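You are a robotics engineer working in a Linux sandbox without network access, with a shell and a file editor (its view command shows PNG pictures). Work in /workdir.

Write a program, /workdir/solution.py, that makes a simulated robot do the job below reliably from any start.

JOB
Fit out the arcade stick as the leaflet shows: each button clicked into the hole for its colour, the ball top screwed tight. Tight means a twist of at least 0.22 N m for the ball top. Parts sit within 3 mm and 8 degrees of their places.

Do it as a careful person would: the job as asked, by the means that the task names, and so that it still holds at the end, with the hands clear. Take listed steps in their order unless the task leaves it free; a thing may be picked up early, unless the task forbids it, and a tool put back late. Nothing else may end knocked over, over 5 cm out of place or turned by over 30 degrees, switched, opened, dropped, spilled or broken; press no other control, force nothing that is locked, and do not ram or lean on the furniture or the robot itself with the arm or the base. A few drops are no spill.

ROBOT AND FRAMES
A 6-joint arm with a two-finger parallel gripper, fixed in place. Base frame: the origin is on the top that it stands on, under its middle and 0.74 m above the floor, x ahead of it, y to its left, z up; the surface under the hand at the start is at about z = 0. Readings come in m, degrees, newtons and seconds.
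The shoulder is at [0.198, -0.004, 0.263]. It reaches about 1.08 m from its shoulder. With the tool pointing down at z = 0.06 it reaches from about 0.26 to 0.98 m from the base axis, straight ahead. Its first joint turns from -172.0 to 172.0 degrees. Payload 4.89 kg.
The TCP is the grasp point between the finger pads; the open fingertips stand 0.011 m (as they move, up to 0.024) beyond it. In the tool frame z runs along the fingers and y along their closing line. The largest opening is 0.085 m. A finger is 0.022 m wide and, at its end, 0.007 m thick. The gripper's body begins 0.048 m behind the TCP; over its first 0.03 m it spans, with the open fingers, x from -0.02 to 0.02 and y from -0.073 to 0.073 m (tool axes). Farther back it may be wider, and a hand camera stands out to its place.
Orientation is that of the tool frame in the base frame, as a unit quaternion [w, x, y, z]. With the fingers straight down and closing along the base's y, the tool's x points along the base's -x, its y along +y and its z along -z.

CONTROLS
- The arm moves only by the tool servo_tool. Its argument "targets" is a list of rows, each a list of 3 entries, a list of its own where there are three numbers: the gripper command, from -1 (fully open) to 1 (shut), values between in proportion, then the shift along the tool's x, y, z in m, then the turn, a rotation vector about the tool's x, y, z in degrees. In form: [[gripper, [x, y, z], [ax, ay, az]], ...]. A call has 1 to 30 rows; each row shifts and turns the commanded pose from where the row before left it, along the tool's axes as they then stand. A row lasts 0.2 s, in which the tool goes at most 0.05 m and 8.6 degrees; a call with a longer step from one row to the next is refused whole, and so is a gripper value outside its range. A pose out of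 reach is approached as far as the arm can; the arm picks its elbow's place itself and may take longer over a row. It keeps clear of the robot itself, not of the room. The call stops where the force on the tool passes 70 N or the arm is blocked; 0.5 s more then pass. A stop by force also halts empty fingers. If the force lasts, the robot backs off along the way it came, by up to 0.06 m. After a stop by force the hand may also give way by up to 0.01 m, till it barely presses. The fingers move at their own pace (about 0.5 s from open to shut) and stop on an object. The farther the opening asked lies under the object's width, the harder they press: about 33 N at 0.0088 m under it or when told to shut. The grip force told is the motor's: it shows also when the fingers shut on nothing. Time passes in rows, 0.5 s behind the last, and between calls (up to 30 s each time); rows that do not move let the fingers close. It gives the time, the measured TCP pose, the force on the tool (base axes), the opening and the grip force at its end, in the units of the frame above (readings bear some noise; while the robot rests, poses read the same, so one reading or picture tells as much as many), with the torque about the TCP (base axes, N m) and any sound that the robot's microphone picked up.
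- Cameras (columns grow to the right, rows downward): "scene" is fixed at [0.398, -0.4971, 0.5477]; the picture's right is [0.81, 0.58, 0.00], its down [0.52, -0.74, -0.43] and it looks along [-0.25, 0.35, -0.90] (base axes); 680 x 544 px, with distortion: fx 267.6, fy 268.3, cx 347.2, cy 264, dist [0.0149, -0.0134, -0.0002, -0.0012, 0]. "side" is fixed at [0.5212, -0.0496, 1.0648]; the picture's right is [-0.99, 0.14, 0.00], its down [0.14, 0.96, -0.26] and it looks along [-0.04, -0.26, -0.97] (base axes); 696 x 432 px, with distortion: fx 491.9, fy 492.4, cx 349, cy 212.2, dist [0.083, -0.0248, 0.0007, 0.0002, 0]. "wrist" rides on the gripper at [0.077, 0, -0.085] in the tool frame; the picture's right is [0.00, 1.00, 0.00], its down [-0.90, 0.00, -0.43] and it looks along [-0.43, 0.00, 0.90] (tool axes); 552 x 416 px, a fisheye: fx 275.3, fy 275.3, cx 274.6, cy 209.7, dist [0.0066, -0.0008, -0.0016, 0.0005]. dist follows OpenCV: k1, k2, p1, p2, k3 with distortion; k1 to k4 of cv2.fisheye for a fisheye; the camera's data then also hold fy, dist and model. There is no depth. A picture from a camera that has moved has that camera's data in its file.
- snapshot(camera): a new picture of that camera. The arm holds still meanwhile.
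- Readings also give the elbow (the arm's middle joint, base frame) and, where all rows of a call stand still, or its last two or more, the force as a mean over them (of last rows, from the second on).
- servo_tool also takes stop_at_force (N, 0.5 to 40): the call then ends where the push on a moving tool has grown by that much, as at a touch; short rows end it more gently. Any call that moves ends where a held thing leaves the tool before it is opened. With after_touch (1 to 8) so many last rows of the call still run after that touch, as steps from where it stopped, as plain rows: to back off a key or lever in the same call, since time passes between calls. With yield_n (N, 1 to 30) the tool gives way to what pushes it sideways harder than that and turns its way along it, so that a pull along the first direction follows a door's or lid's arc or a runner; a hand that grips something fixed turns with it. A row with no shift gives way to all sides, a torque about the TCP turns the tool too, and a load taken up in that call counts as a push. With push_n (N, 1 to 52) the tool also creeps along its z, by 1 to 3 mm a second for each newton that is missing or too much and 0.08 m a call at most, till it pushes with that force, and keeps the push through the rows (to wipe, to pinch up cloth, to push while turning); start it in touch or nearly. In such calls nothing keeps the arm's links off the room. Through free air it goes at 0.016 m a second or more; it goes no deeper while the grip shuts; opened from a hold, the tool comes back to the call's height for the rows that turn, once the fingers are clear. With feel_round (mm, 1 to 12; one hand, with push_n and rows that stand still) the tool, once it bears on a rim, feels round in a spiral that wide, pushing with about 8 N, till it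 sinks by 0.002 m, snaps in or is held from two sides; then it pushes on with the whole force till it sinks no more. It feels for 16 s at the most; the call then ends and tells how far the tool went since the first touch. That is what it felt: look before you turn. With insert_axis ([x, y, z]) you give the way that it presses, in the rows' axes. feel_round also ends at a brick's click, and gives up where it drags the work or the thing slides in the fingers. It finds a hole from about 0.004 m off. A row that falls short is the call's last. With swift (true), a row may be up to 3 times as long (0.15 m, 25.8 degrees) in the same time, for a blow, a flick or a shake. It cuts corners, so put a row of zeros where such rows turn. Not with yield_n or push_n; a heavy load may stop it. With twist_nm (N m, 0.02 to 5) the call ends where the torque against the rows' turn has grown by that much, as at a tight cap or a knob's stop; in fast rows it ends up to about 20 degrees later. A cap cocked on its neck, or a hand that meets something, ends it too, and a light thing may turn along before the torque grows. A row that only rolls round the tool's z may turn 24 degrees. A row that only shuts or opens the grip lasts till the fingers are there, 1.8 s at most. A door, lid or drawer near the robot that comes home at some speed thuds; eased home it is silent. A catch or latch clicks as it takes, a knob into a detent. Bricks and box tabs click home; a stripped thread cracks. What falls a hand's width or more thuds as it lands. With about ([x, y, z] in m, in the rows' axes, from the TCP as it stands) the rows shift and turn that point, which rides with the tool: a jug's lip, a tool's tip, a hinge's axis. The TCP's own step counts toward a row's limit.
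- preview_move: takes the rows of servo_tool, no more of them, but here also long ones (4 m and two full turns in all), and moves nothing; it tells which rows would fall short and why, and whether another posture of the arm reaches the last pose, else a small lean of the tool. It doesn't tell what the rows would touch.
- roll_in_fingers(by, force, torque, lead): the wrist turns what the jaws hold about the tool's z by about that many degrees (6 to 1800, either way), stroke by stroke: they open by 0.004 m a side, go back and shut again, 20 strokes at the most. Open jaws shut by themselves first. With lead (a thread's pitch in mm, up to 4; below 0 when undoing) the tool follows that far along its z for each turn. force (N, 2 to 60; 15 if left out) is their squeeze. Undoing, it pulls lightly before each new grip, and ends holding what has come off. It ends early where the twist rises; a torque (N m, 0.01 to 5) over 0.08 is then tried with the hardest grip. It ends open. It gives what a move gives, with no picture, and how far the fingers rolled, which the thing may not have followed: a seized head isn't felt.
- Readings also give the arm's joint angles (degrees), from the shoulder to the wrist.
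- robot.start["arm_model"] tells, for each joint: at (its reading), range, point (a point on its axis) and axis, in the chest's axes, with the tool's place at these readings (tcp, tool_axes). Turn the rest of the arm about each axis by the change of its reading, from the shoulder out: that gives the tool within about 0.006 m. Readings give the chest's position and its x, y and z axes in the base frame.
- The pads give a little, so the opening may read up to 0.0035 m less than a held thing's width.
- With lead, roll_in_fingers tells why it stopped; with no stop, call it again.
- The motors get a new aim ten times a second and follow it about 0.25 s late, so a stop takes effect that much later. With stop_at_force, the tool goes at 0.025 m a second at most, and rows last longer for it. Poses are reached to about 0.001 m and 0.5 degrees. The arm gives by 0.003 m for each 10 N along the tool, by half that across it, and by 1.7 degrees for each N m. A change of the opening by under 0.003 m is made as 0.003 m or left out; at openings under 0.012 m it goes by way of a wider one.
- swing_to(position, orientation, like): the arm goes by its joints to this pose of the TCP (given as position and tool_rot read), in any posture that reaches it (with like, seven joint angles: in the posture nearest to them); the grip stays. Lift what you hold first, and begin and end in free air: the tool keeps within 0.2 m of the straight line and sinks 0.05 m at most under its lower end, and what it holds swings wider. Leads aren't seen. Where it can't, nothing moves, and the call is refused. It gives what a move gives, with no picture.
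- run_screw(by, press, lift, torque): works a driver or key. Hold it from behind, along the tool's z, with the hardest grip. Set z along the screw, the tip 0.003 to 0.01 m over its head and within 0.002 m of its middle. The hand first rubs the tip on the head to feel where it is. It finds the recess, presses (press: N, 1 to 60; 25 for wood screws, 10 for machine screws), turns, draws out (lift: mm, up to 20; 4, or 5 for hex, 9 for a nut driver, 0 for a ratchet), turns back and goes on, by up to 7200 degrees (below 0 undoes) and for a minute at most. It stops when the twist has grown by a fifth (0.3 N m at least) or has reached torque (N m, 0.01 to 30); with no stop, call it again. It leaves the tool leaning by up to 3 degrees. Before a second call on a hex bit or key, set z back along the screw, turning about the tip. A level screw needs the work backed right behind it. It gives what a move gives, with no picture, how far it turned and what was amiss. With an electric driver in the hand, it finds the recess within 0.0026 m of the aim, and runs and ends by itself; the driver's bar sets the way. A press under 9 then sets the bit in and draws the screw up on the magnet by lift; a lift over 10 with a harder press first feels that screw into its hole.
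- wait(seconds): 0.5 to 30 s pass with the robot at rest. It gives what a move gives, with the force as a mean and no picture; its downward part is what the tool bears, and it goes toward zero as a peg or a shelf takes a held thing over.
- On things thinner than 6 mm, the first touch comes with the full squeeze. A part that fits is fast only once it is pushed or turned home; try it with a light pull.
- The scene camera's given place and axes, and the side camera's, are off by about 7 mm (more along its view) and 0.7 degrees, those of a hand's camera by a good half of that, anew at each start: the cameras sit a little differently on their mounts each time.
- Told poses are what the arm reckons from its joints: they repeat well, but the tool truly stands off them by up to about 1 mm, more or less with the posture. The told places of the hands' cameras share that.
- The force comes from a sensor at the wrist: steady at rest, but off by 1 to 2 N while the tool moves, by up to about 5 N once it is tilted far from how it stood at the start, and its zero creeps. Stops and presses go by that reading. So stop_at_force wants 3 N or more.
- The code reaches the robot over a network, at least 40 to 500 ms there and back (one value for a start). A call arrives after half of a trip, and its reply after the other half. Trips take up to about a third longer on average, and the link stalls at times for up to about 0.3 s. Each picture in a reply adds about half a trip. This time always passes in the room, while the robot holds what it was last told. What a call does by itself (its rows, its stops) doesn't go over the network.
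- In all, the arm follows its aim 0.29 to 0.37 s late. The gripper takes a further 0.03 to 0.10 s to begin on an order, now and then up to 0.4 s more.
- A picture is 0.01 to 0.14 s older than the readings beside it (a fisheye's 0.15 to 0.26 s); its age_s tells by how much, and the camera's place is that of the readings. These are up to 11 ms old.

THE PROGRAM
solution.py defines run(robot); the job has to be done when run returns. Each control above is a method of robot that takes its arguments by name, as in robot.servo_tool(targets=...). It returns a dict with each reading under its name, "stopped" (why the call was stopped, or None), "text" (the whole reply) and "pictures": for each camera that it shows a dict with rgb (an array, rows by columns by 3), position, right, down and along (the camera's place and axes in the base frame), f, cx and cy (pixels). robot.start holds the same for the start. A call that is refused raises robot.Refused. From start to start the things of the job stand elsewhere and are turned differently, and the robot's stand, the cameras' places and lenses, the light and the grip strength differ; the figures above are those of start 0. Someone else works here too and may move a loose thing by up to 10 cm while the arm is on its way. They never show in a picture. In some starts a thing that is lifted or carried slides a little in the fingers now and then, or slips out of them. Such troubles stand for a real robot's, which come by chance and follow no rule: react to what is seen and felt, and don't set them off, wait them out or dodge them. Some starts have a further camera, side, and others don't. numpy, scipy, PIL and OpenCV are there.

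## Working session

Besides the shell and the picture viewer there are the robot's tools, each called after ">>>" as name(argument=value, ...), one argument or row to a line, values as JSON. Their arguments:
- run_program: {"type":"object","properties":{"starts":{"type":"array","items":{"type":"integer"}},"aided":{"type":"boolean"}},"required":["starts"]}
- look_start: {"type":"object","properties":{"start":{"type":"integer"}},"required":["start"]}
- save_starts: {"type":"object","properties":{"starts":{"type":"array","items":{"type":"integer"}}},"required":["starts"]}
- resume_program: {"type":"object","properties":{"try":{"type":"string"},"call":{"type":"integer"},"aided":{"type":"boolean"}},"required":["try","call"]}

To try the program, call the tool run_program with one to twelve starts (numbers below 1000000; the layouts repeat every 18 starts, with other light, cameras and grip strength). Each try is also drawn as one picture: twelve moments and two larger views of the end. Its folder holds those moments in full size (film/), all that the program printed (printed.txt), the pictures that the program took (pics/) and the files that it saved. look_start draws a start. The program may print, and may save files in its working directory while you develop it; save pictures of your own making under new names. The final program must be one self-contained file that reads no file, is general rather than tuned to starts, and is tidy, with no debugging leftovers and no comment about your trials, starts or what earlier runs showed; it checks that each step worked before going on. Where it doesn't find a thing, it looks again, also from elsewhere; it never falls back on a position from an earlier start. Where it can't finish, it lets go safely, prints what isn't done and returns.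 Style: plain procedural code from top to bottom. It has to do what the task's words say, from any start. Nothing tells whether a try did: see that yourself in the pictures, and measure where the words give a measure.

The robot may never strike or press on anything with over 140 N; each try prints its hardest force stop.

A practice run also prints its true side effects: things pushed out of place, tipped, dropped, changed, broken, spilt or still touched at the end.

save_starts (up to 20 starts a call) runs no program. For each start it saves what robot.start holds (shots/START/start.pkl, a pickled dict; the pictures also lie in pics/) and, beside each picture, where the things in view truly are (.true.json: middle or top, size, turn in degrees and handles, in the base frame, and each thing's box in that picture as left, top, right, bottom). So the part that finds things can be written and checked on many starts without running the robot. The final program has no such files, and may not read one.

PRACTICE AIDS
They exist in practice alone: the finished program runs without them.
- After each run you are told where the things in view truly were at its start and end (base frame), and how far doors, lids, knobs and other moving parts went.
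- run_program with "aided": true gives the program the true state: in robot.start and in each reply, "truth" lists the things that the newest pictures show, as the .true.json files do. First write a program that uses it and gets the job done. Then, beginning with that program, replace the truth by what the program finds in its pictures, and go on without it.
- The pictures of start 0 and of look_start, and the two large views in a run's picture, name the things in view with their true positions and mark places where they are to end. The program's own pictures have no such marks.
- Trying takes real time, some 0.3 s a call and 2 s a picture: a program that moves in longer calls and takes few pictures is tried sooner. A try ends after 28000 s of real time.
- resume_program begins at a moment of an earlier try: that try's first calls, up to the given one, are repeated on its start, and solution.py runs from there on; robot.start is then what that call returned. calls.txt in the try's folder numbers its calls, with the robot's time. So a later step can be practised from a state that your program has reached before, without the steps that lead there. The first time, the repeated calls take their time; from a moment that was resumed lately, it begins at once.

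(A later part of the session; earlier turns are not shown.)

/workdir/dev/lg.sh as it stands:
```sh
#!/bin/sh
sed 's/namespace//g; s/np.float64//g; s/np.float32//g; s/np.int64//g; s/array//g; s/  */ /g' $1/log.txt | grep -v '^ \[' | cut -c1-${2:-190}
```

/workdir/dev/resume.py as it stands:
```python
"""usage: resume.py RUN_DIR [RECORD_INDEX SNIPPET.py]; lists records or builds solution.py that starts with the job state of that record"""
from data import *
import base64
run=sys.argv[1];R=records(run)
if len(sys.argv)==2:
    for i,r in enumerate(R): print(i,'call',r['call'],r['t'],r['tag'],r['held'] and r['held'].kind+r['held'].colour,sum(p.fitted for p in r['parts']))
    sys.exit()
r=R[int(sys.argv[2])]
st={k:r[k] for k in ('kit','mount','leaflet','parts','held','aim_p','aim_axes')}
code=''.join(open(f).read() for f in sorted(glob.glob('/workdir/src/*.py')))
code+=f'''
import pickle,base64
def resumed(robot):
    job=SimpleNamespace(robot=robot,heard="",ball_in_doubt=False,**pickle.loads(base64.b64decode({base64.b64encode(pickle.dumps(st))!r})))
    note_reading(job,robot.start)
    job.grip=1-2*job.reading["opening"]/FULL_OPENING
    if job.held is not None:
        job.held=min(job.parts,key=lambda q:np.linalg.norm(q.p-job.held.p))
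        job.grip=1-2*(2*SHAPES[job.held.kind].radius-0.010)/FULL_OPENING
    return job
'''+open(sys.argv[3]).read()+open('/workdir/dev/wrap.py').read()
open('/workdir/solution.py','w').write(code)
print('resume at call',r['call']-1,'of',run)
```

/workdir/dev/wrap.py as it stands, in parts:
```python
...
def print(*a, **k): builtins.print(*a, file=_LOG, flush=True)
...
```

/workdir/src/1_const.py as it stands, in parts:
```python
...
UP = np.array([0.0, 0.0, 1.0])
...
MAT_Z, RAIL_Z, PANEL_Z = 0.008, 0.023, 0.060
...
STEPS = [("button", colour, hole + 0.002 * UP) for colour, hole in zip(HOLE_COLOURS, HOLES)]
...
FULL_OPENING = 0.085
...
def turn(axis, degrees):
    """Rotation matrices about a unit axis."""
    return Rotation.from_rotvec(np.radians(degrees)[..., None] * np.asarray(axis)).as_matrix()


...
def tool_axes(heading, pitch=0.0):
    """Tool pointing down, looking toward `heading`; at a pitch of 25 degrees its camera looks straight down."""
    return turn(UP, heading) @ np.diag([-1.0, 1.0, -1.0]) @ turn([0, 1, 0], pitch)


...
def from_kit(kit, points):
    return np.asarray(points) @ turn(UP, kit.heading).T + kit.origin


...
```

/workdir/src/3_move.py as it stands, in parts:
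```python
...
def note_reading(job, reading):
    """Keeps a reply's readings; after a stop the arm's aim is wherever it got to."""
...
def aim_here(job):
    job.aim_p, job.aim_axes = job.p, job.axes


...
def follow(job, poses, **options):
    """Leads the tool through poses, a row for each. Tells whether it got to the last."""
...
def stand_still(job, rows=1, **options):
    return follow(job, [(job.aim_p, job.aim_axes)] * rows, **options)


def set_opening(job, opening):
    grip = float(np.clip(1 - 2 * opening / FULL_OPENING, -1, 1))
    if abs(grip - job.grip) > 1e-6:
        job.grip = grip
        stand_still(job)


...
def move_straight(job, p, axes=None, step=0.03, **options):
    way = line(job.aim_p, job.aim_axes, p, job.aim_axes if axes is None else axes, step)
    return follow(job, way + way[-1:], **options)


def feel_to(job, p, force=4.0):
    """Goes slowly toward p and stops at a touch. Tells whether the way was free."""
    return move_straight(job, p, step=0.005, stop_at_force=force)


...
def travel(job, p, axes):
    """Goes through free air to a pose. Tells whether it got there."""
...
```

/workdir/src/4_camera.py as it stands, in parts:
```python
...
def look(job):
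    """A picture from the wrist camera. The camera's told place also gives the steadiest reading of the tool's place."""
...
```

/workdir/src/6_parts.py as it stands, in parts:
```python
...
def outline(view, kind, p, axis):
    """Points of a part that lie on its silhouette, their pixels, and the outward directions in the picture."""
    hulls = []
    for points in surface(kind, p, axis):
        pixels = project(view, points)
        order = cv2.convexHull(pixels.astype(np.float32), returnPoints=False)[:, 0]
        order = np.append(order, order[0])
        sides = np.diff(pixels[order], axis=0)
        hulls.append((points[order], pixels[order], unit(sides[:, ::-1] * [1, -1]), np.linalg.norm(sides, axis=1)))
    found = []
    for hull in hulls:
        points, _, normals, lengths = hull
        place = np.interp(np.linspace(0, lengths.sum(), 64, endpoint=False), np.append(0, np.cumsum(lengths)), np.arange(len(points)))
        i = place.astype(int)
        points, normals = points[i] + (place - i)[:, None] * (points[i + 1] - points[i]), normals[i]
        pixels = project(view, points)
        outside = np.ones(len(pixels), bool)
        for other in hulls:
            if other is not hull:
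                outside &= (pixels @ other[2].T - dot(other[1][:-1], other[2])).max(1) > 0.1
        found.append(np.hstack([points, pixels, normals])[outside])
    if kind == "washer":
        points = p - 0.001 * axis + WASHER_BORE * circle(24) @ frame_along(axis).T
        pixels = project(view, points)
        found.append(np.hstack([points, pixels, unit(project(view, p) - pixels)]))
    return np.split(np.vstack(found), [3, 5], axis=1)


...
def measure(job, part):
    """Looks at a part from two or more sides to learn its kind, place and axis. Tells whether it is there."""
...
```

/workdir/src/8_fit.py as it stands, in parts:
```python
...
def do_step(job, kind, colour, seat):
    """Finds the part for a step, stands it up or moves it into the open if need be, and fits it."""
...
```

```bash
cd /workdir && sed -i 's/points = p - 0.001 \* axis + WASHER_BORE/points = p + WASHER_BORE/' src/6_parts.py && dev/py dev/resume.py runs/011_start36 92 /tmp/snip.py
```

```text
resume at call 359 of runs/011_start36
```

>>> resume_program(
  try="011_start36",
  call=359,
  aided=true,
)

```text
start 36: the program ran to its end; ended at 588 s after 39 calls; force stops 0; side effects: none; picture: runs/013_start36/film.png
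truly, at the start (base frame, m): shaft sleeve middle [0.784, -0.35, 0.023], turned -80.0 degrees; dust washer middle [0.86, -0.305, 0.02], turned -180.0 degrees; red arcade button middle [0.367, -0.263, 0.023], turned 165.0 degrees; orange arcade button middle [0.188, -0.276, 0.015], turned 91.0 degrees; yellow arcade button middle [0.189, -0.344, 0.015], turned -66.0 degrees; white arcade button middle [0.258, -0.422, 0.023], turned -165.0 degrees; blue arcade button middle [0.362, -0.324, 0.023], turned -87.0 degrees; teal arcade button middle [0.258, -0.174, 0.023], turned -69.0 degrees; green arcade button middle [0.309, -0.397, 0.023], turned 82.0 degrees; white arcade button middle [0.347, -0.169, 0.023], turned 85.0 degrees; ball top middle [0.78, -0.179, 0.024], turned -178.0 degrees; leaflet middle [0.58, -0.565, 0.133], turned 180.0 degrees
truly, at the end (base frame, m): shaft sleeve middle [0.665, -0.303, 0.075], turned -82.0 degrees; dust washer middle [0.801, -0.306, 0.009], turned -180.0 degrees; red arcade button middle [0.576, -0.321, 0.054], turned -114.0 degrees; orange arcade button middle [0.54, -0.335, 0.054], turned 126.0 degrees; yellow arcade button middle [0.503, -0.335, 0.054], turned -95.0 degrees; white arcade button middle [0.467, -0.328, 0.054], turned -141.0 degrees; blue arcade button middle [0.583, -0.281, 0.054], turned -49.0 degrees; teal arcade button middle [0.547, -0.295, 0.054], turned 80.0 degrees; green arcade button middle [0.51, -0.295, 0.054], turned 153.0 degrees; white arcade button middle [0.474, -0.288, 0.054], turned 85.0 degrees; ball top middle [0.78, -0.179, 0.024], turned -178.0 degrees; arcade stick case middle [0.58, -0.305, 0.054], turned -180.0 degrees; green project board middle [0.58, -0.305, 0.012], turned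 -180.0 degrees; leaflet middle [0.58, -0.565, 0.133], turned 180.0 degrees; teal t-shirt middle [1.173, -0.308, 0.044], its own corners (two of the hem, then the upper outer ends) [[1.267, -0.3, 0.004], [1.163, -0.327, 0.002], [1.254, -0.179, 0.012], [1.242, -0.367, 0.001]], the middle of its top edge [1.063, -0.276, 0.004], 12% lying open
```

```bash
cd /workdir && dev/lg.sh runs/013_start36 200
```

```text
measure white 2 ('washer', ([ 0.8599, -0.3044, 0.0206]), ([-0., 0., 1.]), ([1.03, 1.07, 0.5 , 0.48]))
plan washer white (cost=(12.939218096011478), hold=(0, 0.004, 0), p=([ 0.8599, -0.3044, 0.0383]), axes=([[-0.9397, 0.342 , 0. ],
before grasp [0.0002 0. 0. ] 0.9919729509431082
in hand washer [ 1.1171 0.3896 -3.167 ] [-0.0206 -0.0072 0.0003] 0.88
[([0.86, -0.304, 0.07], 2)] [ 0.8595 -0.304 0.0877] 0.038
in hand washer [ 0.9832 0.3972 -2.4612] [-0.0109 -0.0038 0.0001] 0.81
down [0.0009 0.0001 0.0226] stopped in row 7: the force on the tool changed by as much as was asked; the commanded pose now lies on the row's line, as far along as the tool got
[([0.801, -0.306, 0.009], 0)]
measure white 2 ('washer', ([ 0.8008, -0.3053, 0.0098]), ([0., 0., 1.]), ([1.04, 1.08, 0.56, 0.47]))
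True [ 0.0004 -0.0005 0.0021]
touch [0.0003 0.0002 0.0216] stopped in row 7: the force on the tool changed by as much as was asked; the commanded pose now lies on the row's line, as far along as the tool got [0.3, -0.9, 1.7]
pressed [0.0003 0.0002 0.0214] [-0.5, -0.6, 3.3]
closed [ 0.0009 -0.0001 0.0253] [-2.3, 1.3, 12.1] 0.0285 2.0
lifted 0.0281 0.0 [([0.801, -0.306, 0.009], 0)] [ 0.801 -0.3052 0.078 ]
real time 50 cpu 2
```

```bash
cd /workdir && dev/py dev/resume.py runs/013_start36 | tail -8; cat > /tmp/snip.py <<'E'
def tr(job,n='washer'):
    look(job); return [ (t['centre'],t['tilt']) for t in job.robot.truth if n in t['name']]
def run(robot):
    job=resumed(robot)
    part=[p for p in job.parts if p.kind=='washer'][0]
    z=job.kit.origin[2]+MAT_Z
    for opening,press,closes,lean in ((.042,0,[.0365],0),(.042,.003,[.0365],0),(.044,0,[.0405,.037],0),(.042,0.006,[.0355],0),(.042,0.001,[.0365],15),(.041,0.002,[.0375],0),(.042,0.003,[.028],0)):
        print('---',opening,press,closes,lean)
        measure(job,part)
        set_opening(job,opening)
        p=np.array([*part.p[:2],z]);axes=tool_axes(0,lean)
        q=p-axes@[np.sign(lean)*0.009*np.sign(axes[2,0])*-1,0,0.022]
        travel(job,q+0.04*UP,axes); look(job); aim_here(job)
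        move_straight(job,q+0.012*UP)
        feel_to(job,q-0.007*UP,3.0)
        print('touch',job.p-q,job.reading['force'])
        if press: move_straight(job,job.aim_p-press*UP)
        print('pressed',job.p-q,job.reading['force'])
        for c in closes:
            set_opening(job,c); stand_still(job,2)
            print('closed',job.p-q,job.reading['force'],job.reading['opening'],job.reading['grip_force'])
        move_straight(job,job.aim_p+0.03*UP,step=0.01)
        t=tr(job)
        print('lifted',job.reading['opening'],job.reading['grip_force'],t,job.p)
        if t[0][0][2]>0.015:
            feel_to(job,job.aim_p-0.04*UP,3.0)
        set_opening(job,0.046)
        move_straight(job,job.aim_p+0.04*UP)
E
dev/py dev/resume.py runs/013_start36 7 /tmp/snip.py; grep -n "" runs/013_start36/calls.txt | tail -14 | head -3; wc -l runs/013_start36/calls.txt
```

```text
3 call 14 553.4 run/run/take/check_hold washerwhite 9
4 call 16 555.6 <module>/run/run/tr washerwhite 9
5 call 18 557.4 <module>/run/run/check_hold washerwhite 9
6 call 24 565.3 <module>/run/run/tr None 9
7 call 27 568.3 run/run/measure/go_and_look None 9
8 call 29 572.4 run/run/measure/go_and_look None 9
9 call 32 577.8 _run_code/<module>/run/run None 9
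10 call 39 587.7 <module>/run/run/tr washerwhite 9
resume at call 26 of runs/013_start36
385:385 568.3 s servo_tool
386:386 568.4 s snapshot
387:387 572.4 s servo_tool
398 runs/013_start36/calls.txt
```

>>> resume_program(
  try="013_start36",
  call=385,
  aided=true,
)

```text
start 36: the program ran to its end; ended at 746 s after 119 calls; force stops 0; side effects: none; picture: runs/014_start36/film.png
truly, at the start (base frame, m): shaft sleeve middle [0.784, -0.35, 0.023], turned -80.0 degrees; dust washer middle [0.86, -0.305, 0.02], turned -180.0 degrees; red arcade button middle [0.367, -0.263, 0.023], turned 165.0 degrees; orange arcade button middle [0.188, -0.276, 0.015], turned 91.0 degrees; yellow arcade button middle [0.189, -0.344, 0.015], turned -66.0 degrees; white arcade button middle [0.258, -0.422, 0.023], turned -165.0 degrees; blue arcade button middle [0.362, -0.324, 0.023], turned -87.0 degrees; teal arcade button middle [0.258, -0.174, 0.023], turned -69.0 degrees; green arcade button middle [0.309, -0.397, 0.023], turned 82.0 degrees; white arcade button middle [0.347, -0.169, 0.023], turned 85.0 degrees; ball top middle [0.78, -0.179, 0.024], turned -178.0 degrees; leaflet middle [0.58, -0.565, 0.133], turned 180.0 degrees
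truly, at the end (base frame, m): shaft sleeve middle [0.665, -0.303, 0.075], turned -82.0 degrees; dust washer middle [0.802, -0.311, 0.009], turned 179.0 degrees; red arcade button middle [0.576, -0.321, 0.054], turned -114.0 degrees; orange arcade button middle [0.54, -0.335, 0.054], turned 126.0 degrees; yellow arcade button middle [0.503, -0.335, 0.054], turned -95.0 degrees; white arcade button middle [0.467, -0.328, 0.054], turned -141.0 degrees; blue arcade button middle [0.583, -0.281, 0.054], turned -49.0 degrees; teal arcade button middle [0.547, -0.295, 0.054], turned 80.0 degrees; green arcade button middle [0.51, -0.295, 0.054], turned 153.0 degrees; white arcade button middle [0.474, -0.288, 0.054], turned 85.0 degrees; ball top middle [0.78, -0.179, 0.024], turned -178.0 degrees; arcade stick case middle [0.58, -0.305, 0.054], turned -180.0 degrees; green project board middle [0.58, -0.305, 0.012], turned 180.0 degrees; leaflet middle [0.58, -0.565, 0.133], turned 180.0 degrees; teal t-shirt middle [1.173, -0.308, 0.044], its own corners (two of the hem, then the upper outer ends) [[1.267, -0.3, 0.004], [1.163, -0.327, 0.002], [1.254, -0.179, 0.012], [1.242, -0.367, 0.001]], the middle of its top edge [1.063, -0.276, 0.004], 12% lying open
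```

```bash
cd /workdir && dev/lg.sh runs/014_start36 200 | grep -v "^measure"
```

```text
--- 0.042 0 [0.0365] 0
touch [ 0.0001 -0.0004 -0.0003] [-0.6, -0.3, 2.7]
pressed [ 0.0001 -0.0004 -0.0003] [-0.6, -0.3, 2.7]
closed [ 0.0003 -0.0002 0.0004] [-0.5, -0.3, 1.4] 0.0376 0.1
lifted 0.0376 0.1 [([0.801, -0.306, 0.009], 0)] [ 0.8009 -0.3055 0.0602]
--- 0.042 0.003 [0.0365] 0
touch [ 0.0008 -0.0007 -0.0002] [-0.7, -0.2, 2.7]
pressed [ 0.0008 -0.0003 -0.0005] [-2.2, 0.1, 7.3]
closed [0.0017 0.0002 0.0003] [-3.3, 1.6, 8.7] 0.0353 5.1
lifted 0.0369 0.1 [([0.801, -0.307, 0.009], 0)] [ 0.8019 -0.3058 0.0563]
--- 0.044 0 [0.0405, 0.037] 0
touch [ 0.0002 -0.0008 -0.0005] [-0.8, 0.0, 2.3]
pressed [ 0.0002 -0.0008 -0.0005] [-0.8, 0.0, 2.3]
closed [ 0.0002 -0.0006 -0.0001] [-0.7, 0.8, 2.4] 0.0407 0.3
closed [ 0.0003 -0.0006 0.0004] [-0.8, 0.0, 3.4] 0.0369 1.2
lifted 0.0369 0.0 [([0.801, -0.307, 0.009], 0)] [ 0.8007 -0.3064 0.0592]
--- 0.042 0.006 [0.0355] 0
touch [ 0.0005 -0.0005 -0.0002] [-0.3, 0.1, 2.6]
pressed [ 0.0006 -0.0005 -0.0011] [-3.5, 1.1, 11.7]
closed [ 0.0017 -0.0009 0.0012] [-1.8, 1.0, 4.1] 0.0361 0.0
lifted 0.0353 0.0 [([0.801, -0.309, 0.009], 0)] [ 0.8022 -0.3069 0.0599]
--- 0.042 0.001 [0.0365] 15
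touch [0.0004 0.0002 0.0003] [-0.6, -0.8, 1.9]
pressed [0.0004 0.0003 0.0002] [-1.4, -0.2, 3.6]
closed [0.0006 0.0001 0.0007] [-1.1, -0.8, 5.7] 0.0369 0.0
lifted 0.0369 0.1 [([0.801, -0.308, 0.009], 0)] [ 0.7985 -0.3076 0.0604]
--- 0.041 0.002 [0.0375] 0
touch [-0.0001 -0.0003 0. ] [-0.5, -0.8, 1.5]
pressed [ 0. -0.0003 -0.0003] [-1.6, -0.5, 4.6]
closed [-0.0001 -0.0002 0.0002] [0.5, 0.5, 5.0] 0.0376 1.2
lifted 0.0372 0.0 [([0.801, -0.308, 0.009], 0)] [ 0.8012 -0.3069 0.0578]
--- 0.042 0.003 [0.028] 0
touch [ 0.0004 -0.0007 -0.0001] [-1.4, -0.7, 2.0]
pressed [ 0.0004 -0.0007 -0.0005] [-3.7, 0.8, 7.1]
closed [ 0.0009 -0.0006 0.0029] [-2.2, 1.1, 12.9] 0.0262 3.4
lifted 0.0281 0.1 [([0.802, -0.311, 0.009], 0)] [ 0.8011 -0.3075 0.0491]
real time 152 cpu 3
```

```bash
cd /workdir && python3 - <<'E'
s=open('/tmp/snip.py').read()
a=s.index('((.042,0,');b=s.index(':\n        print(\'---\'')
s=s[:a]+"((.042,0,[.038,.0345],0),(.042,.002,[.038,.034],0),(.042,.004,[.037,.033],0),(.042,0.010,[.037,.033],0),(.042,0.002,[.037,.033],20),(.042,0.002,[.037,.033],-20),(.042,0.002,[.037,.033],40),(.042,0.002,[.037,.033],-40))"+s[b:]
s=s.replace("axes=tool_axes(0,lean)","axes=tool_axes(0,lean)").replace("0.009*np.sign(axes[2,0])*-1","0.011*np.sign(axes[2,0])*-1").replace("np.sign(lean)*0.011","abs(np.sign(lean))*0.011")
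open('/tmp/snip.py','w').write(s)
E
dev/py dev/resume.py runs/013_start36 7 /tmp/snip.py
```

```text
resume at call 26 of runs/013_start36
```

>>> resume_program(
  try="013_start36",
  call=385,
  aided=true,
)

```text
start 36: the program ran to its end; ended at 790 s after 152 calls; force stops 0; side effects: none; picture: runs/015_start36/film.png
truly, at the start (base frame, m): shaft sleeve middle [0.784, -0.35, 0.023], turned -80.0 degrees; dust washer middle [0.86, -0.305, 0.02], turned -180.0 degrees; red arcade button middle [0.367, -0.263, 0.023], turned 165.0 degrees; orange arcade button middle [0.188, -0.276, 0.015], turned 91.0 degrees; yellow arcade button middle [0.189, -0.344, 0.015], turned -66.0 degrees; white arcade button middle [0.258, -0.422, 0.023], turned -165.0 degrees; blue arcade button middle [0.362, -0.324, 0.023], turned -87.0 degrees; teal arcade button middle [0.258, -0.174, 0.023], turned -69.0 degrees; green arcade button middle [0.309, -0.397, 0.023], turned 82.0 degrees; white arcade button middle [0.347, -0.169, 0.023], turned 85.0 degrees; ball top middle [0.78, -0.179, 0.024], turned -178.0 degrees; leaflet middle [0.58, -0.565, 0.133], turned 180.0 degrees
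truly, at the end (base frame, m): shaft sleeve middle [0.665, -0.303, 0.075], turned -67.0 degrees; dust washer middle [0.803, -0.319, 0.009], turned -179.0 degrees; red arcade button middle [0.576, -0.321, 0.054], turned -114.0 degrees; orange arcade button middle [0.54, -0.335, 0.054], turned 126.0 degrees; yellow arcade button middle [0.503, -0.335, 0.054], turned -95.0 degrees; white arcade button middle [0.467, -0.328, 0.054], turned -141.0 degrees; blue arcade button middle [0.583, -0.281, 0.054], turned -49.0 degrees; teal arcade button middle [0.547, -0.295, 0.054], turned 80.0 degrees; green arcade button middle [0.51, -0.295, 0.054], turned 153.0 degrees; white arcade button middle [0.474, -0.288, 0.054], turned 85.0 degrees; ball top middle [0.78, -0.179, 0.024], turned -178.0 degrees; arcade stick case middle [0.58, -0.305, 0.054], turned -180.0 degrees; green project board middle [0.58, -0.305, 0.012], turned 180.0 degrees; leaflet middle [0.58, -0.565, 0.133], turned 180.0 degrees; teal t-shirt middle [1.173, -0.308, 0.044], its own corners (two of the hem, then the upper outer ends) [[1.267, -0.3, 0.004], [1.163, -0.327, 0.002], [1.254, -0.179, 0.012], [1.242, -0.367, 0.001]], the middle of its top edge [1.063, -0.276, 0.004], 12% lying open
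```

```bash
cd /workdir && dev/lg.sh runs/015_start36 200 | grep -v "^measure"
```

```text
--- 0.042 0 [0.038, 0.0345] 0
touch [ 0. -0.0007 0. ] [-0.4, -0.7, 2.1]
pressed [ 0. -0.0007 0. ] [-0.4, -0.7, 2.1]
closed [-0.0004 -0.0001 0.0002] [-0.4, -1.1, 2.1] 0.038 0.8
closed [0.0001 0. 0.0027] [-0.3, 1.0, 3.6] 0.035 0.0
lifted 0.035 0.1 [([0.801, -0.309, 0.009], 0)] [ 0.8004 -0.3053 0.0617]
--- 0.042 0.002 [0.038, 0.034] 0
touch [ 0.0007 -0.0002 -0.0002] [-0.3, -0.4, 1.0]
pressed [ 0.0007 -0.0001 -0.0006] [-1.7, 0.6, 4.4]
closed [ 0.0009 -0.0004 -0.0002] [-2.0, -0.5, 7.3] 0.0388 0.5
closed [0.0017 0.0001 0.002 ] [-1.4, 1.9, 9.6] 0.0331 6.6
lifted 0.0334 0.0 [([0.801, -0.311, 0.009], 0)] [ 0.801 -0.3088 0.0484]
--- 0.042 0.004 [0.037, 0.033] 0
touch [-0.0001 -0.0001 -0.0005] [-0.6, -0.2, 2.8]
pressed [-0.0001 -0.0002 -0.0009] [-3.0, 1.1, 9.2]
closed [ 0.0006 -0.0006 0.0009] [-2.5, 0.7, 12.0] 0.0365 3.2
closed [ 0.0013 -0.0001 0.0029] [-0.5, 0.9, 3.5] 0.0289 0.2
lifted 0.0327 0.2 [([0.802, -0.313, 0.009], 0)] [ 0.8023 -0.3098 0.0614]
--- 0.042 0.01 [0.037, 0.033] 0
touch [ 0.0005 0. -0.0004] [-0.4, -0.5, 2.0]
pressed [ 0.0011 -0.0006 -0.0011] [-3.8, 1.0, 19.6]
closed [ 0.0012 -0.0003 0.0002] [-1.4, -0.6, 4.4] 0.0361 4.9
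closed [ 0.0016 -0.0007 0.0023] [-1.4, 0.5, 3.5] 0.0334 0.1
lifted 0.0334 0.1 [([0.803, -0.319, 0.009], 0)] [ 0.8041 -0.3133 0.0614]
--- 0.042 0.002 [0.037, 0.033] 20
touch [ 0.0005 -0.0002 -0.0004] [-1.2, -0.3, 3.0]
pressed [ 0.0002 -0.0001 -0.0006] [-2.4, 0.1, 5.9]
closed [ 0.0006 -0. 0.0003] [-2.1, 0.6, 8.0] 0.0361 6.7
closed [ 0.0005 -0. 0.0003] [-0.2, 0.0, 8.0] 0.0361 11.3
lifted 0.0361 17.2 [([0.803, -0.318, 0.036], 0)] [ 0.8003 -0.318 0.0601]
--- 0.042 0.002 [0.037, 0.033] -20
touch [ 0.0003 -0.001 -0.0003] [-0.2, -0.3, 1.9]
pressed [ 0.0003 -0.0012 -0.0008] [-0.8, 0.3, 5.1]
closed [ 0. -0.0007 -0.0002] [-0.6, 1.0, 5.7] 0.0376 1.1
closed [-0.0001 -0.0003 0.0004] [-0.9, 1.1, 5.8] 0.0361 17.9
lifted 0.0361 18.0 [([0.803, -0.319, 0.036], 0)] [ 0.8058 -0.3183 0.0598]
--- 0.042 0.002 [0.037, 0.033] 40
touch [ 0.0003 -0.0006 0.001 ] [-0.9, 0.5, 3.0]
pressed [ 0.0004 -0.0007 0.0008] [-1.1, 0.7, 5.4]
closed [ 0. -0.0007 0.0013] [-1.9, 0.5, 5.6] 0.0376 1.2
closed [ 0. -0.0008 0.0018] [-2.4, 0.3, 5.5] 0.0338 0.7
lifted 0.0334 0.0 [([0.803, -0.319, 0.009], 0)] [ 0.8094 -0.3185 0.0608]
--- 0.042 0.002 [0.037, 0.033] -40
touch [ 0.0003 -0.0014 0.0145] [0.2, -0.4, 2.3]
pressed [-0.0003 -0.0014 0.0138] [0.3, -0.1, 5.5]
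closed [-0.0002 -0.0014 0.0135] [-1.5, 0.4, 5.1] 0.0372 0.1
closed [-0.0003 -0.0013 0.0137] [1.6, 0.4, 6.3] 0.0331 0.1
lifted 0.0331 0.0 [([0.803, -0.319, 0.009], 0)] [ 0.797 -0.3192 0.0742]
real time 194 cpu 4
```

```bash
cd /workdir
cat > /tmp/snip.py <<'E'
def tr(job,n='ball'):
    look(job); return [ (t['centre'],t['tilt'],t['yaw']) for t in job.robot.truth if n in t['name']]
def run(robot):
    job=resumed(robot)
    do_step(job,"washer","white",from_kit(job.kit,STEPS[9][2]))
    print(tr(job,'washer'))
    do_step(job,"ball","red",from_kit(job.kit,STEPS[10][2]))
    print(tr(job))
    seat=from_kit(job.kit,STEPS[10][2])
    part=[p for p in job.parts if p.kind=='ball'][0]
    axes=tool_axes(np.degrees(np.arctan2(-job.axes[0, 1], job.axes[1, 1])))
    set_opening(job,0.046);aim_here(job)
    move_straight(job,seat+0.05*UP,axes)
    move_straight(job,seat+0.014*UP,axes,step=0.01)
    note_reading(job,robot.wait(seconds=1));print('zero',job.reading['torque'],job.reading['force'])
    set_opening(job,0.02)
    note_reading(job,robot.wait(seconds=1));print('grip',job.reading['torque'],job.reading['force'],tr(job))
    for i in range(16):
        follow(job,[(job.aim_p,job.aim_axes@turn(UP,1.5))])
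        note_reading(job,robot.wait(seconds=0.5));print(i,job.reading['torque'],job.reading['joint angles'][-1],tr(job),job.heard.strip())
E
dev/py dev/resume.py runs/011_start36 92 /tmp/snip.py
```

```text
resume at call 359 of runs/011_start36
```

>>> resume_program(
  try="011_start36",
  call=359,
  aided=true,
)

```text
start 36: the program ran to its end; ended at 848 s after 130 calls; force stops 0; side effects: stick ball is still touched; picture: runs/016_start36/film.png
truly, at the start (base frame, m): shaft sleeve middle [0.784, -0.35, 0.023], turned -80.0 degrees; dust washer middle [0.86, -0.305, 0.02], turned -180.0 degrees; red arcade button middle [0.367, -0.263, 0.023], turned 165.0 degrees; orange arcade button middle [0.188, -0.276, 0.015], turned 91.0 degrees; yellow arcade button middle [0.189, -0.344, 0.015], turned -66.0 degrees; white arcade button middle [0.258, -0.422, 0.023], turned -165.0 degrees; blue arcade button middle [0.362, -0.324, 0.023], turned -87.0 degrees; teal arcade button middle [0.258, -0.174, 0.023], turned -69.0 degrees; green arcade button middle [0.309, -0.397, 0.023], turned 82.0 degrees; white arcade button middle [0.347, -0.169, 0.023], turned 85.0 degrees; ball top middle [0.78, -0.179, 0.024], turned -178.0 degrees; leaflet middle [0.58, -0.565, 0.133], turned 180.0 degrees
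truly, at the end (base frame, m): shaft sleeve middle [0.666, -0.302, 0.074], turned -82.0 degrees; dust washer middle [0.666, -0.303, 0.061], turned 170.0 degrees; red arcade button middle [0.577, -0.321, 0.054], turned -114.0 degrees; orange arcade button middle [0.54, -0.335, 0.054], turned 126.0 degrees; yellow arcade button middle [0.504, -0.335, 0.054], turned -95.0 degrees; white arcade button middle [0.467, -0.328, 0.054], turned -141.0 degrees; blue arcade button middle [0.584, -0.281, 0.054], turned -49.0 degrees; teal arcade button middle [0.547, -0.295, 0.054], turned 80.0 degrees; green arcade button middle [0.511, -0.295, 0.054], turned 153.0 degrees; white arcade button middle [0.474, -0.288, 0.054], turned 85.0 degrees; ball top middle [0.666, -0.302, 0.105], turned 145.0 degrees; arcade stick case middle [0.581, -0.305, 0.054], turned -180.0 degrees; green project board middle [0.58, -0.305, 0.012], turned 180.0 degrees; leaflet middle [0.58, -0.565, 0.133], turned 180.0 degrees
```

```bash
cd /workdir && dev/lg.sh runs/016_start36 200 | grep -v "^measure\|^time_s\|^position\|^tool_rot\|^elbow\|^chest\|^joint\|^opening\|^grip_f"
```

```text
plan washer white (cost=(13.01149188002127), hold=(0, 0.004, 0), p=([ 0.86 , -0.3044, 0.0383]), axes=([[-0.9397, 0.342 , 0. ],
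before grasp [0.0001 0. 0. ] 1.002543278981323
in hand washer [ 1.1842 0.2224 -2.3572] [-0.0199 -0.0011 0.0002] 0.9
in hand washer [ 0.3712 0.2342 -1.4964] [-0.0084 -0.0003 0. ] 0.75
line up [0.7676 0.3326 0.077 ] 0.16203762856789983
line up [-0.3324 0.4326 -0.023 ] 0.16203762856789983
line up [-0.2297 -0.9507 0.0602] 0.3623261864340094
lowered [ 0.0203 -0.907 0.0176] None [-0.6, 0.4, 1.2]
seat washer white [-0.1195 -0.4337 0.0034] 0.7259749078609271
[([0.665, -0.304, 0.061], 0, 170.0)]
ball 0.0002573115680749045 [ 0. 0. -1.] 0.0
ball 0.00023931190682069219 [ 0. 0. -1.] 0.0
plan ball red (cost=(5.048852469647494), hold=(0, 0.009, 0), p=([ 0.78 , -0.1784, 0.0373]), axes=([[ 0.9848, 0.1736, 0. ],
before grasp [-0.0003 -0.0001 0. ] 1.0222053739382138
in hand ball [-0.3288 0.0607 -0.2111] [-0. -0. 0.] 0.94
in hand ball [-0.2549 -0.2237 -0.1426] [-0. -0. -0.] 0.76
line up [ 0.4884 0.8139 -0.7357] 0.36236748861514684
line up [-0.3163 -0.2372 0.2094] 0.32411236129378207
line up [ 0.2862 -0.3373 -0.0379] 0.25623357610790815
lowered [-0.091 -0.2888 -0.4316] stopped in row 5: the force on the tool changed by as much as was asked; the commanded pose now lies on the row's line, as far along as the tool got [-1.2, -0.1, 1.3]
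ball down [-0.0909 -0.3165 6.7685]
rolled [-0.2041 -0.1475 4.4673] 0.486161816817601 time_s: 666.1
force: [-0.3, -0.1, 0.6]
mean force: [-0.41, -0.16, 0.58]
torque: [0.03, -0.06, 0.01]
fingers rolled: 720.0
strokes: 5
rolled [-0.5077 0.0564 3.2701] 0.572918360620086 time_s: 718.9
force: [-0.7, 0.1, 0.5]
mean force: [-0.83, 0.13, 0.58]
torque: [-0.02, -0.11, -0.01]
fingers rolled: 720.0
strokes: 5
rolled [-0.4029 0.2851 2.5673] 0.4861435874516497 time_s: 774.3
force: [-0.5, -0.5, 1.4]
mean force: [-0.6, -0.44, 1.37]
torque: [0.07, -0.08, -0.02]
fingers rolled: 720.0
strokes: 5
rolled [-0.173 0.5673 1.9681] 0.22927534349759068 time_s: 799.8
force: [-1.0, -0.1, 0.6]
mean force: [-0.84, 0.11, 0.75]
torque: [0.02, -0.14, 0.0]
fingers rolled: 8.0
strokes: 2
stopped: the twist at the wrist rose to the torque asked for
seat ball red [0.4506 0.7122 0.0359] 0.9849905768184629
[([0.666, -0.302, 0.105], 0, 153.0)]
zero [-0.01, -0.11, 0.01] [-0.7, 0.1, 1.2]
grip [0.27, -0.16, -0.09] [0.1, 2.8, 1.4] [([0.666, -0.302, 0.105], 0, 153.0)]
0 [-0.03, -0.01, 0.18] -22.6 [([0.666, -0.302, 0.105], 0, 153.0)] 
1 [0.18, -0.06, 0.13] -21.3 [([0.666, -0.302, 0.105], 0, 152.0)] 
2 [0.03, 0.04, 0.15] -20.0 [([0.666, -0.302, 0.105], 0, 152.0)] 
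3 [-0.18, -0.01, 0.24] -18.3 [([0.666, -0.302, 0.105], 0, 151.0)] 
4 [0.14, -0.31, 0.16] -16.9 [([0.666, -0.302, 0.105], 0, 150.0)] 
5 [0.28, -0.26, 0.04] -14.9 [([0.666, -0.302, 0.105], 0, 149.0)] 
6 [-0.19, 0.05, 0.22] -13.8 [([0.666, -0.302, 0.105], 0, 148.0)] 
7 [-0.2, -0.06, 0.27] -12.2 [([0.666, -0.302, 0.105], 0, 148.0)] 
8 [-0.28, -0.03, 0.19] -10.7 [([0.666, -0.302, 0.105], 0, 147.0)] 
9 [0.2, -0.45, 0.11] -9.4 [([0.666, -0.302, 0.105], 0, 146.0)] 
10 [-0.13, 0.01, 0.18] -7.7 [([0.666, -0.302, 0.105], 0, 146.0)] 
11 [-0.07, -0.02, 0.15] -6.1 [([0.666, -0.302, 0.105], 0, 146.0)] 
12 [0.11, -0.25, 0.12] -4.8 [([0.666, -0.302, 0.105], 0, 145.0)] 
13 [0.21, -0.22, -0.01] -3.0 [([0.666, -0.302, 0.105], 0, 145.0)] 
14 [0.09, -0.22, 0.02] -1.6 [([0.666, -0.302, 0.105], 0, 145.0)] 
15 [-0.24, 0.05, 0.09] 0.0 [([0.666, -0.302, 0.105], 0, 145.0)] 
real time 270 cpu 5
```

```bash
cd /workdir && dev/py dev/resume.py runs/016_start36 | sed -n '18,24p'; grep -n "roll_in" runs/016_start36/calls.txt; grep "roll_in" runs/016_start36/moves.txt | cut -c1-330; sed -n '/wait/p' runs/016_start36/moves.txt | head -8 | cut -c1-200; cat > /tmp/snip.py <<'E'
def tr(job,n='ball'):
    look(job); return [ (t['centre'],t['tilt'],t['yaw']) for t in job.robot.truth if n in t['name'] or 'case' in t['name']]
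def run(robot):
    job=resumed(robot)
    print(tr(job))
    for tq in (0.3,0.3,0.35,0.4,0.45,0.5,0.6,0.7,0.8,1.0,1.3):
        note_reading(job, job.robot.roll_in_fingers(by=60, force=20, torque=tq, lead=1.0))
        r=job.reading
        print(tq,{k:v for k,v in r.items() if k in('fingers rolled','strokes','heard','torque','time_s')},r['text'].split('\n')[-1],tr(job))
E
dev/py dev/resume.py runs/016_start36 19 /tmp/snip.py
```

```text
17 call 57 609.8 do_step/fit_ball/lower_onto/line_up ballred 10
18 call 59 611.6 do_step/fit_ball/lower_onto/line_up ballred 10
19 call 74 803.0 run/do_step/fit_ball/check_seat None 10
20 call 75 803.0 <module>/run/run/tr None 11
21 call 82 812.6 <module>/run/run/tr None 11
22 call 85 814.7 <module>/run/run/tr None 11
23 call 88 816.8 <module>/run/run/tr None 11
421:421 666.1 s roll_in_fingers
422:422 718.9 s roll_in_fingers
426:426 774.3 s roll_in_fingers
430:430 799.8 s roll_in_fingers
62 roll_in_fingers 0 {'by': 720, 'force': 20, 'torque': 0.3, 'lead': 1.0} t 666.1 [0.6651, -0.3026, 0.1223] F [-0.3, -0.1, 0.6] T [0.03, -0.06, 0.01] op 0.0509 0.1 None {'fingers rolled': 720.0, 'strokes': 5}
63 roll_in_fingers 0 {'by': 720, 'force': 20, 'torque': 0.3, 'lead': 1.0} t 718.9 [0.6646, -0.3024, 0.1211] F [-0.7, 0.1, 0.5] T [-0.02, -0.11, -0.01] op 0.0509 0.0 None {'fingers rolled': 720.0, 'strokes': 5}
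67 roll_in_fingers 0 {'by': 720, 'force': 20, 'torque': 0.3, 'lead': 1.0} t 774.3 [0.6649, -0.302, 0.1204] F [-0.5, -0.5, 1.4] T [0.07, -0.08, -0.02] op 0.0509 0.0 None {'fingers rolled': 720.0, 'strokes': 5}
71 roll_in_fingers 0 {'by': 720, 'force': 20, 'torque': 0.3, 'lead': 1.0} t 799.8 [0.6654, -0.3019, 0.1198] F [-1.0, -0.1, 0.6] T [0.02, -0.14, 0.0] op 0.0509 0.1 the twist at the wrist rose to the torque asked for {'fingers rolled': 8.0, 'strokes': 2}
79 wait 0 {'seconds': 1} t 810.0 [0.665, -0.3025, 0.1182] F [-0.7, 0.1, 1.2] T [-0.01, -0.11, 0.01] op 0.0464 0.1 None {}
81 wait 0 {'seconds': 1} t 812.6 [0.6651, -0.3019, 0.1182] F [0.1, 2.8, 1.4] T [0.27, -0.16, -0.09] op 0.0334 29.6 None {}
84 wait 0 {'seconds': 0.5} t 814.7 [0.665, -0.3019, 0.1182] F [0.5, 4.8, 1.3] T [-0.03, -0.01, 0.18] op 0.0334 29.8 None {}
87 wait 0 {'seconds': 0.5} t 816.8 [0.6649, -0.302, 0.1181] F [-1.7, 2.9, 1.3] T [0.18, -0.06, 0.13] op 0.0334 29.7 None {}
90 wait 0 {'seconds': 0.5} t 818.8 [0.6649, -0.302, 0.118] F [-0.3, 2.9, 1.3] T [0.03, 0.04, 0.15] op 0.0334 29.9 None {}
93 wait 0 {'seconds': 0.5} t 820.9 [0.6649, -0.302, 0.1179] F [-0.2, 5.3, 1.4] T [-0.18, -0.01, 0.24] op 0.0338 29.3 None {}
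96 wait 0 {'seconds': 0.5} t 823.0 [0.665, -0.302, 0.1178] F [0.4, 0.9, 0.8] T [0.14, -0.31, 0.16] op 0.0338 29.5 None {}
99 wait 0 {'seconds': 0.5} t 826.0 [0.6649, -0.3019, 0.1179] F [-1.8, -1.1, 0.9] T [0.28, -0.26, 0.04] op 0.0338 30.4 None {}
resume at call 73 of runs/016_start36
```

>>> resume_program(
  try="016_start36",
  call=431,
  aided=true,
)

```text
start 36: the program ran to its end; ended at 828 s after 23 calls; force stops 0; side effects: none; picture: runs/017_start36/film.png
truly, at the start (base frame, m): shaft sleeve middle [0.784, -0.35, 0.023], turned -80.0 degrees; dust washer middle [0.86, -0.305, 0.02], turned -180.0 degrees; red arcade button middle [0.367, -0.263, 0.023], turned 165.0 degrees; orange arcade button middle [0.188, -0.276, 0.015], turned 91.0 degrees; yellow arcade button middle [0.189, -0.344, 0.015], turned -66.0 degrees; white arcade button middle [0.258, -0.422, 0.023], turned -165.0 degrees; blue arcade button middle [0.362, -0.324, 0.023], turned -87.0 degrees; teal arcade button middle [0.258, -0.174, 0.023], turned -69.0 degrees; green arcade button middle [0.309, -0.397, 0.023], turned 82.0 degrees; white arcade button middle [0.347, -0.169, 0.023], turned 85.0 degrees; ball top middle [0.78, -0.179, 0.024], turned -178.0 degrees; leaflet middle [0.58, -0.565, 0.133], turned 180.0 degrees
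truly, at the end (base frame, m): shaft sleeve middle [0.666, -0.302, 0.074], turned -82.0 degrees; dust washer middle [0.666, -0.303, 0.061], turned 170.0 degrees; red arcade button middle [0.577, -0.321, 0.054], turned -114.0 degrees; orange arcade button middle [0.54, -0.335, 0.054], turned 126.0 degrees; yellow arcade button middle [0.504, -0.335, 0.054], turned -95.0 degrees; white arcade button middle [0.467, -0.328, 0.054], turned -141.0 degrees; blue arcade button middle [0.583, -0.281, 0.054], turned -49.0 degrees; teal arcade button middle [0.547, -0.295, 0.054], turned 81.0 degrees; green arcade button middle [0.511, -0.295, 0.054], turned 153.0 degrees; white arcade button middle [0.474, -0.288, 0.054], turned 85.0 degrees; ball top middle [0.666, -0.302, 0.105], turned 153.0 degrees; arcade stick case middle [0.581, -0.305, 0.054], turned -180.0 degrees; green project board middle [0.58, -0.305, 0.012], turned -180.0 degrees; leaflet middle [0.58, -0.565, 0.133], turned 180.0 degrees
```

```bash
cd /workdir && sed -n '428,434p' runs/016_start36/calls.txt; dev/lg.sh runs/017_start36 260
```

```text
428 776.9 s servo_tool
429 778.2 s servo_tool
430 799.8 s roll_in_fingers
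431 801.9 s servo_tool
432 803.0 s servo_tool
433 803.1 s snapshot
434 803.2 s snapshot
[([0.666, -0.302, 0.105], 0, 153.0), ([0.581, -0.305, 0.054], 0, -180.0)]
0.3 {'time_s': 804.6, 'torque': [-0.01, -0.09, -0.01], 'fingers rolled': 0.0, 'strokes': 0} stopped: the jaws are shut, and hold nothing [([0.666, -0.302, 0.105], 0, 153.0), ([0.581, -0.305, 0.054], 0, -180.0)]
0.3 {'time_s': 806.9, 'torque': [-0.01, -0.11, -0.01], 'fingers rolled': 0.0, 'strokes': 0} stopped: the jaws are shut, and hold nothing [([0.666, -0.302, 0.105], 0, 153.0), ([0.581, -0.305, 0.054], 0, -180.0)]
0.35 {'time_s': 809.2, 'torque': [-0.01, -0.08, -0.01], 'fingers rolled': 0.0, 'strokes': 0} stopped: the jaws are shut, and hold nothing [([0.666, -0.302, 0.105], 0, 153.0), ([0.581, -0.305, 0.054], 0, -180.0)]
0.4 {'time_s': 811.5, 'torque': [-0.05, -0.08, -0.01], 'fingers rolled': 0.0, 'strokes': 0} stopped: the jaws are shut, and hold nothing [([0.666, -0.302, 0.105], 0, 153.0), ([0.581, -0.305, 0.054], 0, -180.0)]
0.45 {'time_s': 813.8, 'torque': [-0.02, -0.09, -0.01], 'fingers rolled': 0.0, 'strokes': 0} stopped: the jaws are shut, and hold nothing [([0.666, -0.302, 0.105], 0, 153.0), ([0.581, -0.305, 0.054], 0, -180.0)]
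0.5 {'time_s': 816.1, 'torque': [-0.02, -0.1, -0.01], 'fingers rolled': 0.0, 'strokes': 0} stopped: the jaws are shut, and hold nothing [([0.666, -0.302, 0.105], 0, 153.0), ([0.581, -0.305, 0.054], 0, -180.0)]
0.6 {'time_s': 818.4, 'torque': [-0.02, -0.08, 0.0], 'fingers rolled': 0.0, 'strokes': 0} stopped: the jaws are shut, and hold nothing [([0.666, -0.302, 0.105], 0, 153.0), ([0.581, -0.305, 0.054], 0, -180.0)]
0.7 {'time_s': 820.7, 'torque': [-0.01, -0.08, 0.0], 'fingers rolled': 0.0, 'strokes': 0} stopped: the jaws are shut, and hold nothing [([0.666, -0.302, 0.105], 0, 153.0), ([0.581, -0.305, 0.054], 0, -180.0)]
0.8 {'time_s': 823.0, 'torque': [-0.03, -0.1, 0.0], 'fingers rolled': 0.0, 'strokes': 0} stopped: the jaws are shut, and hold nothing [([0.666, -0.302, 0.105], 0, 153.0), ([0.581, -0.305, 0.054], 0, -180.0)]
1.0 {'time_s': 825.4, 'torque': [-0.04, -0.11, 0.0], 'fingers rolled': 0.0, 'strokes': 0} stopped: the jaws are shut, and hold nothing [([0.666, -0.302, 0.105], 0, 153.0), ([0.581, -0.305, 0.054], 0, -180.0)]
1.3 {'time_s': 827.7, 'torque': [-0.01, -0.11, -0.01], 'fingers rolled': 0.0, 'strokes': 0} stopped: the jaws are shut, and hold nothing [([0.666, -0.302, 0.105], 0, 153.0), ([0.581, -0.305, 0.054], 0, -180.0)]
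real time 26 cpu 1
```

>>> resume_program(
  try="016_start36",
  call=430,
  aided=true,
)

```text
start 36: the program ran to its end; ended at 942 s after 23 calls; force stops 0; side effects: none; picture: runs/018_start36/film.png
truly, at the start (base frame, m): shaft sleeve middle [0.784, -0.35, 0.023], turned -80.0 degrees; dust washer middle [0.86, -0.305, 0.02], turned -180.0 degrees; red arcade button middle [0.367, -0.263, 0.023], turned 165.0 degrees; orange arcade button middle [0.188, -0.276, 0.015], turned 91.0 degrees; yellow arcade button middle [0.189, -0.344, 0.015], turned -66.0 degrees; white arcade button middle [0.258, -0.422, 0.023], turned -165.0 degrees; blue arcade button middle [0.362, -0.324, 0.023], turned -87.0 degrees; teal arcade button middle [0.258, -0.174, 0.023], turned -69.0 degrees; green arcade button middle [0.309, -0.397, 0.023], turned 82.0 degrees; white arcade button middle [0.347, -0.169, 0.023], turned 85.0 degrees; ball top middle [0.78, -0.179, 0.024], turned -178.0 degrees; leaflet middle [0.58, -0.565, 0.133], turned 180.0 degrees
truly, at the end (base frame, m): shaft sleeve middle [0.667, -0.301, 0.074], turned -82.0 degrees; dust washer middle [0.667, -0.302, 0.061], turned 170.0 degrees; red arcade button middle [0.578, -0.32, 0.054], turned -114.0 degrees; orange arcade button middle [0.541, -0.334, 0.054], turned 126.0 degrees; yellow arcade button middle [0.505, -0.334, 0.054], turned -95.0 degrees; white arcade button middle [0.468, -0.328, 0.054], turned -141.0 degrees; blue arcade button middle [0.585, -0.28, 0.054], turned -49.0 degrees; teal arcade button middle [0.548, -0.294, 0.054], turned 81.0 degrees; green arcade button middle [0.512, -0.294, 0.054], turned 154.0 degrees; white arcade button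 middle [0.475, -0.288, 0.054], turned 86.0 degrees; ball top middle [0.667, -0.301, 0.105], turned 140.0 degrees; arcade stick case middle [0.582, -0.304, 0.054], turned -180.0 degrees; green project board middle [0.58, -0.305, 0.012], turned 180.0 degrees; leaflet middle [0.58, -0.565, 0.133], turned 180.0 degrees
```

```bash
cd /workdir && dev/lg.sh runs/018_start36 260 | sed 's/the twist at the wrist//; s/fingers rolled/fr/'
```

```text
[([0.666, -0.302, 0.105], 0, 153.0), ([0.581, -0.305, 0.054], 0, -180.0)]
0.3 {'time_s': 812.7, 'torque': [-0.12, -0.11, -0.02], 'fr': 0.0, 'strokes': 2} stopped:  rose to the torque asked for [([0.666, -0.302, 0.105], 0, 149.0), ([0.581, -0.304, 0.054], 0, -180.0)]
0.3 {'time_s': 825.1, 'torque': [-0.04, -0.08, -0.02], 'fr': 0.0, 'strokes': 2} stopped:  rose to the torque asked for [([0.666, -0.302, 0.105], 0, 148.0), ([0.581, -0.304, 0.054], 0, -180.0)]
0.35 {'time_s': 837.6, 'torque': [-0.03, -0.23, -0.01], 'fr': 0.0, 'strokes': 2} stopped:  rose to the torque asked for [([0.666, -0.302, 0.105], 0, 147.0), ([0.581, -0.304, 0.054], 0, -180.0)]
0.4 {'time_s': 849.7, 'torque': [-0.05, -0.14, -0.02], 'fr': 0.0, 'strokes': 2} stopped:  rose to the torque asked for [([0.666, -0.302, 0.105], 0, 146.0), ([0.581, -0.304, 0.054], 0, -180.0)]
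0.45 {'time_s': 857.8, 'torque': [0.0, -0.13, 0.0], 'fr': 60.0, 'strokes': 1} strokes: 1 [([0.666, -0.302, 0.105], 0, 145.0), ([0.581, -0.304, 0.054], 0, -180.0)]
0.5 {'time_s': 865.6, 'torque': [-0.05, -0.11, -0.01], 'fr': 60.0, 'strokes': 1} strokes: 1 [([0.666, -0.302, 0.105], 0, 144.0), ([0.581, -0.304, 0.054], 0, -180.0)]
0.6 {'time_s': 880.5, 'torque': [-0.05, -0.08, 0.0], 'fr': 60.0, 'strokes': 2} strokes: 2 [([0.666, -0.302, 0.105], 0, 143.0), ([0.581, -0.304, 0.054], 0, -180.0)]
0.7 {'time_s': 896.1, 'torque': [-0.11, 0.0, -0.02], 'fr': 60.0, 'strokes': 2} strokes: 2 [([0.666, -0.302, 0.105], 0, 142.0), ([0.581, -0.304, 0.054], 0, -180.0)]
0.8 {'time_s': 911.6, 'torque': [0.07, -0.01, -0.01], 'fr': 60.0, 'strokes': 2} strokes: 2 [([0.667, -0.302, 0.105], 0, 141.0), ([0.582, -0.304, 0.054], 0, -180.0)]
1.0 {'time_s': 926.8, 'torque': [-0.01, -0.18, 0.0], 'fr': 60.0, 'strokes': 2} strokes: 2 [([0.667, -0.301, 0.105], 0, 140.0), ([0.582, -0.304, 0.054], 0, -180.0)]
1.3 {'time_s': 941.4, 'torque': [-0.07, -0.06, -0.01], 'fr': 60.0, 'strokes': 2} strokes: 2 [([0.667, -0.301, 0.105], 0, 140.0), ([0.582, -0.304, 0.054], 0, -180.0)]
real time 177 cpu 1
```

```bash
cd /workdir && cat > /tmp/snip.py <<'E'
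def tr(job,n='ball'):
    look(job); return [ (t['yaw']) for t in job.robot.truth if n in t['name']]
def stats(job,n=10):
    T=[]
    for _ in range(n):
        note_reading(job,job.robot.wait(seconds=0.5));T.append(job.reading['torque']+job.reading['force'])
    return f"mean {np.mean(T,0).round(3)} sd {np.std(T,0).round(2)} op {job.reading['opening']} gf {job.reading['grip_force']}"
def run(robot):
    job=resumed(robot);aim_here(job)
    print('open',stats(job),job.reading['joint angles'][-1])
    note_reading(job, job.robot.roll_in_fingers(by=630, force=20, torque=0.3, lead=1.0));print(job.stopped,job.reading['joint angles'][-1],tr(job))
    job.grip = 1 - 2 * job.reading["opening"] / FULL_OPENING;aim_here(job)
    q=job.reading['joint angles'][-1]
    set_opening(job,0.046)
    move_straight(job,job.aim_p,job.aim_axes@turn(UP,-100))
    print('open',stats(job),job.reading['joint angles'][-1])
    for o in (0.033,0.030,0.026,0.0):
        set_opening(job,o);print(o,stats(job))
    for i in range(30):
        follow(job,[(job.aim_p,job.aim_axes@turn(UP,5))])
        print(i,job.reading['joint angles'][-1],job.reading['torque'][2],tr(job),stats(job,6),job.heard.strip())
E
dev/py dev/resume.py runs/016_start36 19 /tmp/snip.py
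```

```text
resume at call 73 of runs/016_start36
```

>>> resume_program(
  try="016_start36",
  call=425,
  aided=true,
)

```text
start 36: the program ran to its end; ended at 1070 s after 308 calls; force stops 0; side effects: stick ball is still touched; picture: runs/019_start36/film.png
truly, at the start (base frame, m): shaft sleeve middle [0.784, -0.35, 0.023], turned -80.0 degrees; dust washer middle [0.86, -0.305, 0.02], turned -180.0 degrees; red arcade button middle [0.367, -0.263, 0.023], turned 165.0 degrees; orange arcade button middle [0.188, -0.276, 0.015], turned 91.0 degrees; yellow arcade button middle [0.189, -0.344, 0.015], turned -66.0 degrees; white arcade button middle [0.258, -0.422, 0.023], turned -165.0 degrees; blue arcade button middle [0.362, -0.324, 0.023], turned -87.0 degrees; teal arcade button middle [0.258, -0.174, 0.023], turned -69.0 degrees; green arcade button middle [0.309, -0.397, 0.023], turned 82.0 degrees; white arcade button middle [0.347, -0.169, 0.023], turned 85.0 degrees; ball top middle [0.78, -0.179, 0.024], turned -178.0 degrees; leaflet middle [0.58, -0.565, 0.133], turned 180.0 degrees
truly, at the end (base frame, m): shaft sleeve middle [0.665, -0.302, 0.074], turned -83.0 degrees; dust washer middle [0.665, -0.303, 0.061], turned 170.0 degrees; red arcade button middle [0.576, -0.321, 0.054], turned -114.0 degrees; orange arcade button middle [0.54, -0.335, 0.054], turned 126.0 degrees; yellow arcade button middle [0.503, -0.335, 0.054], turned -95.0 degrees; white arcade button middle [0.467, -0.328, 0.054], turned -141.0 degrees; blue arcade button middle [0.583, -0.281, 0.054], turned -49.0 degrees; teal arcade button middle [0.547, -0.295, 0.054], turned 80.0 degrees; green arcade button middle [0.51,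 -0.295, 0.054], turned 153.0 degrees; white arcade button middle [0.474, -0.288, 0.054], turned 85.0 degrees; ball top middle [0.665, -0.302, 0.105], turned 145.0 degrees; arcade stick case middle [0.58, -0.305, 0.054], turned -180.0 degrees; green project board middle [0.58, -0.305, 0.012], turned 180.0 degrees; leaflet middle [0.58, -0.565, 0.133], turned 180.0 degrees
```

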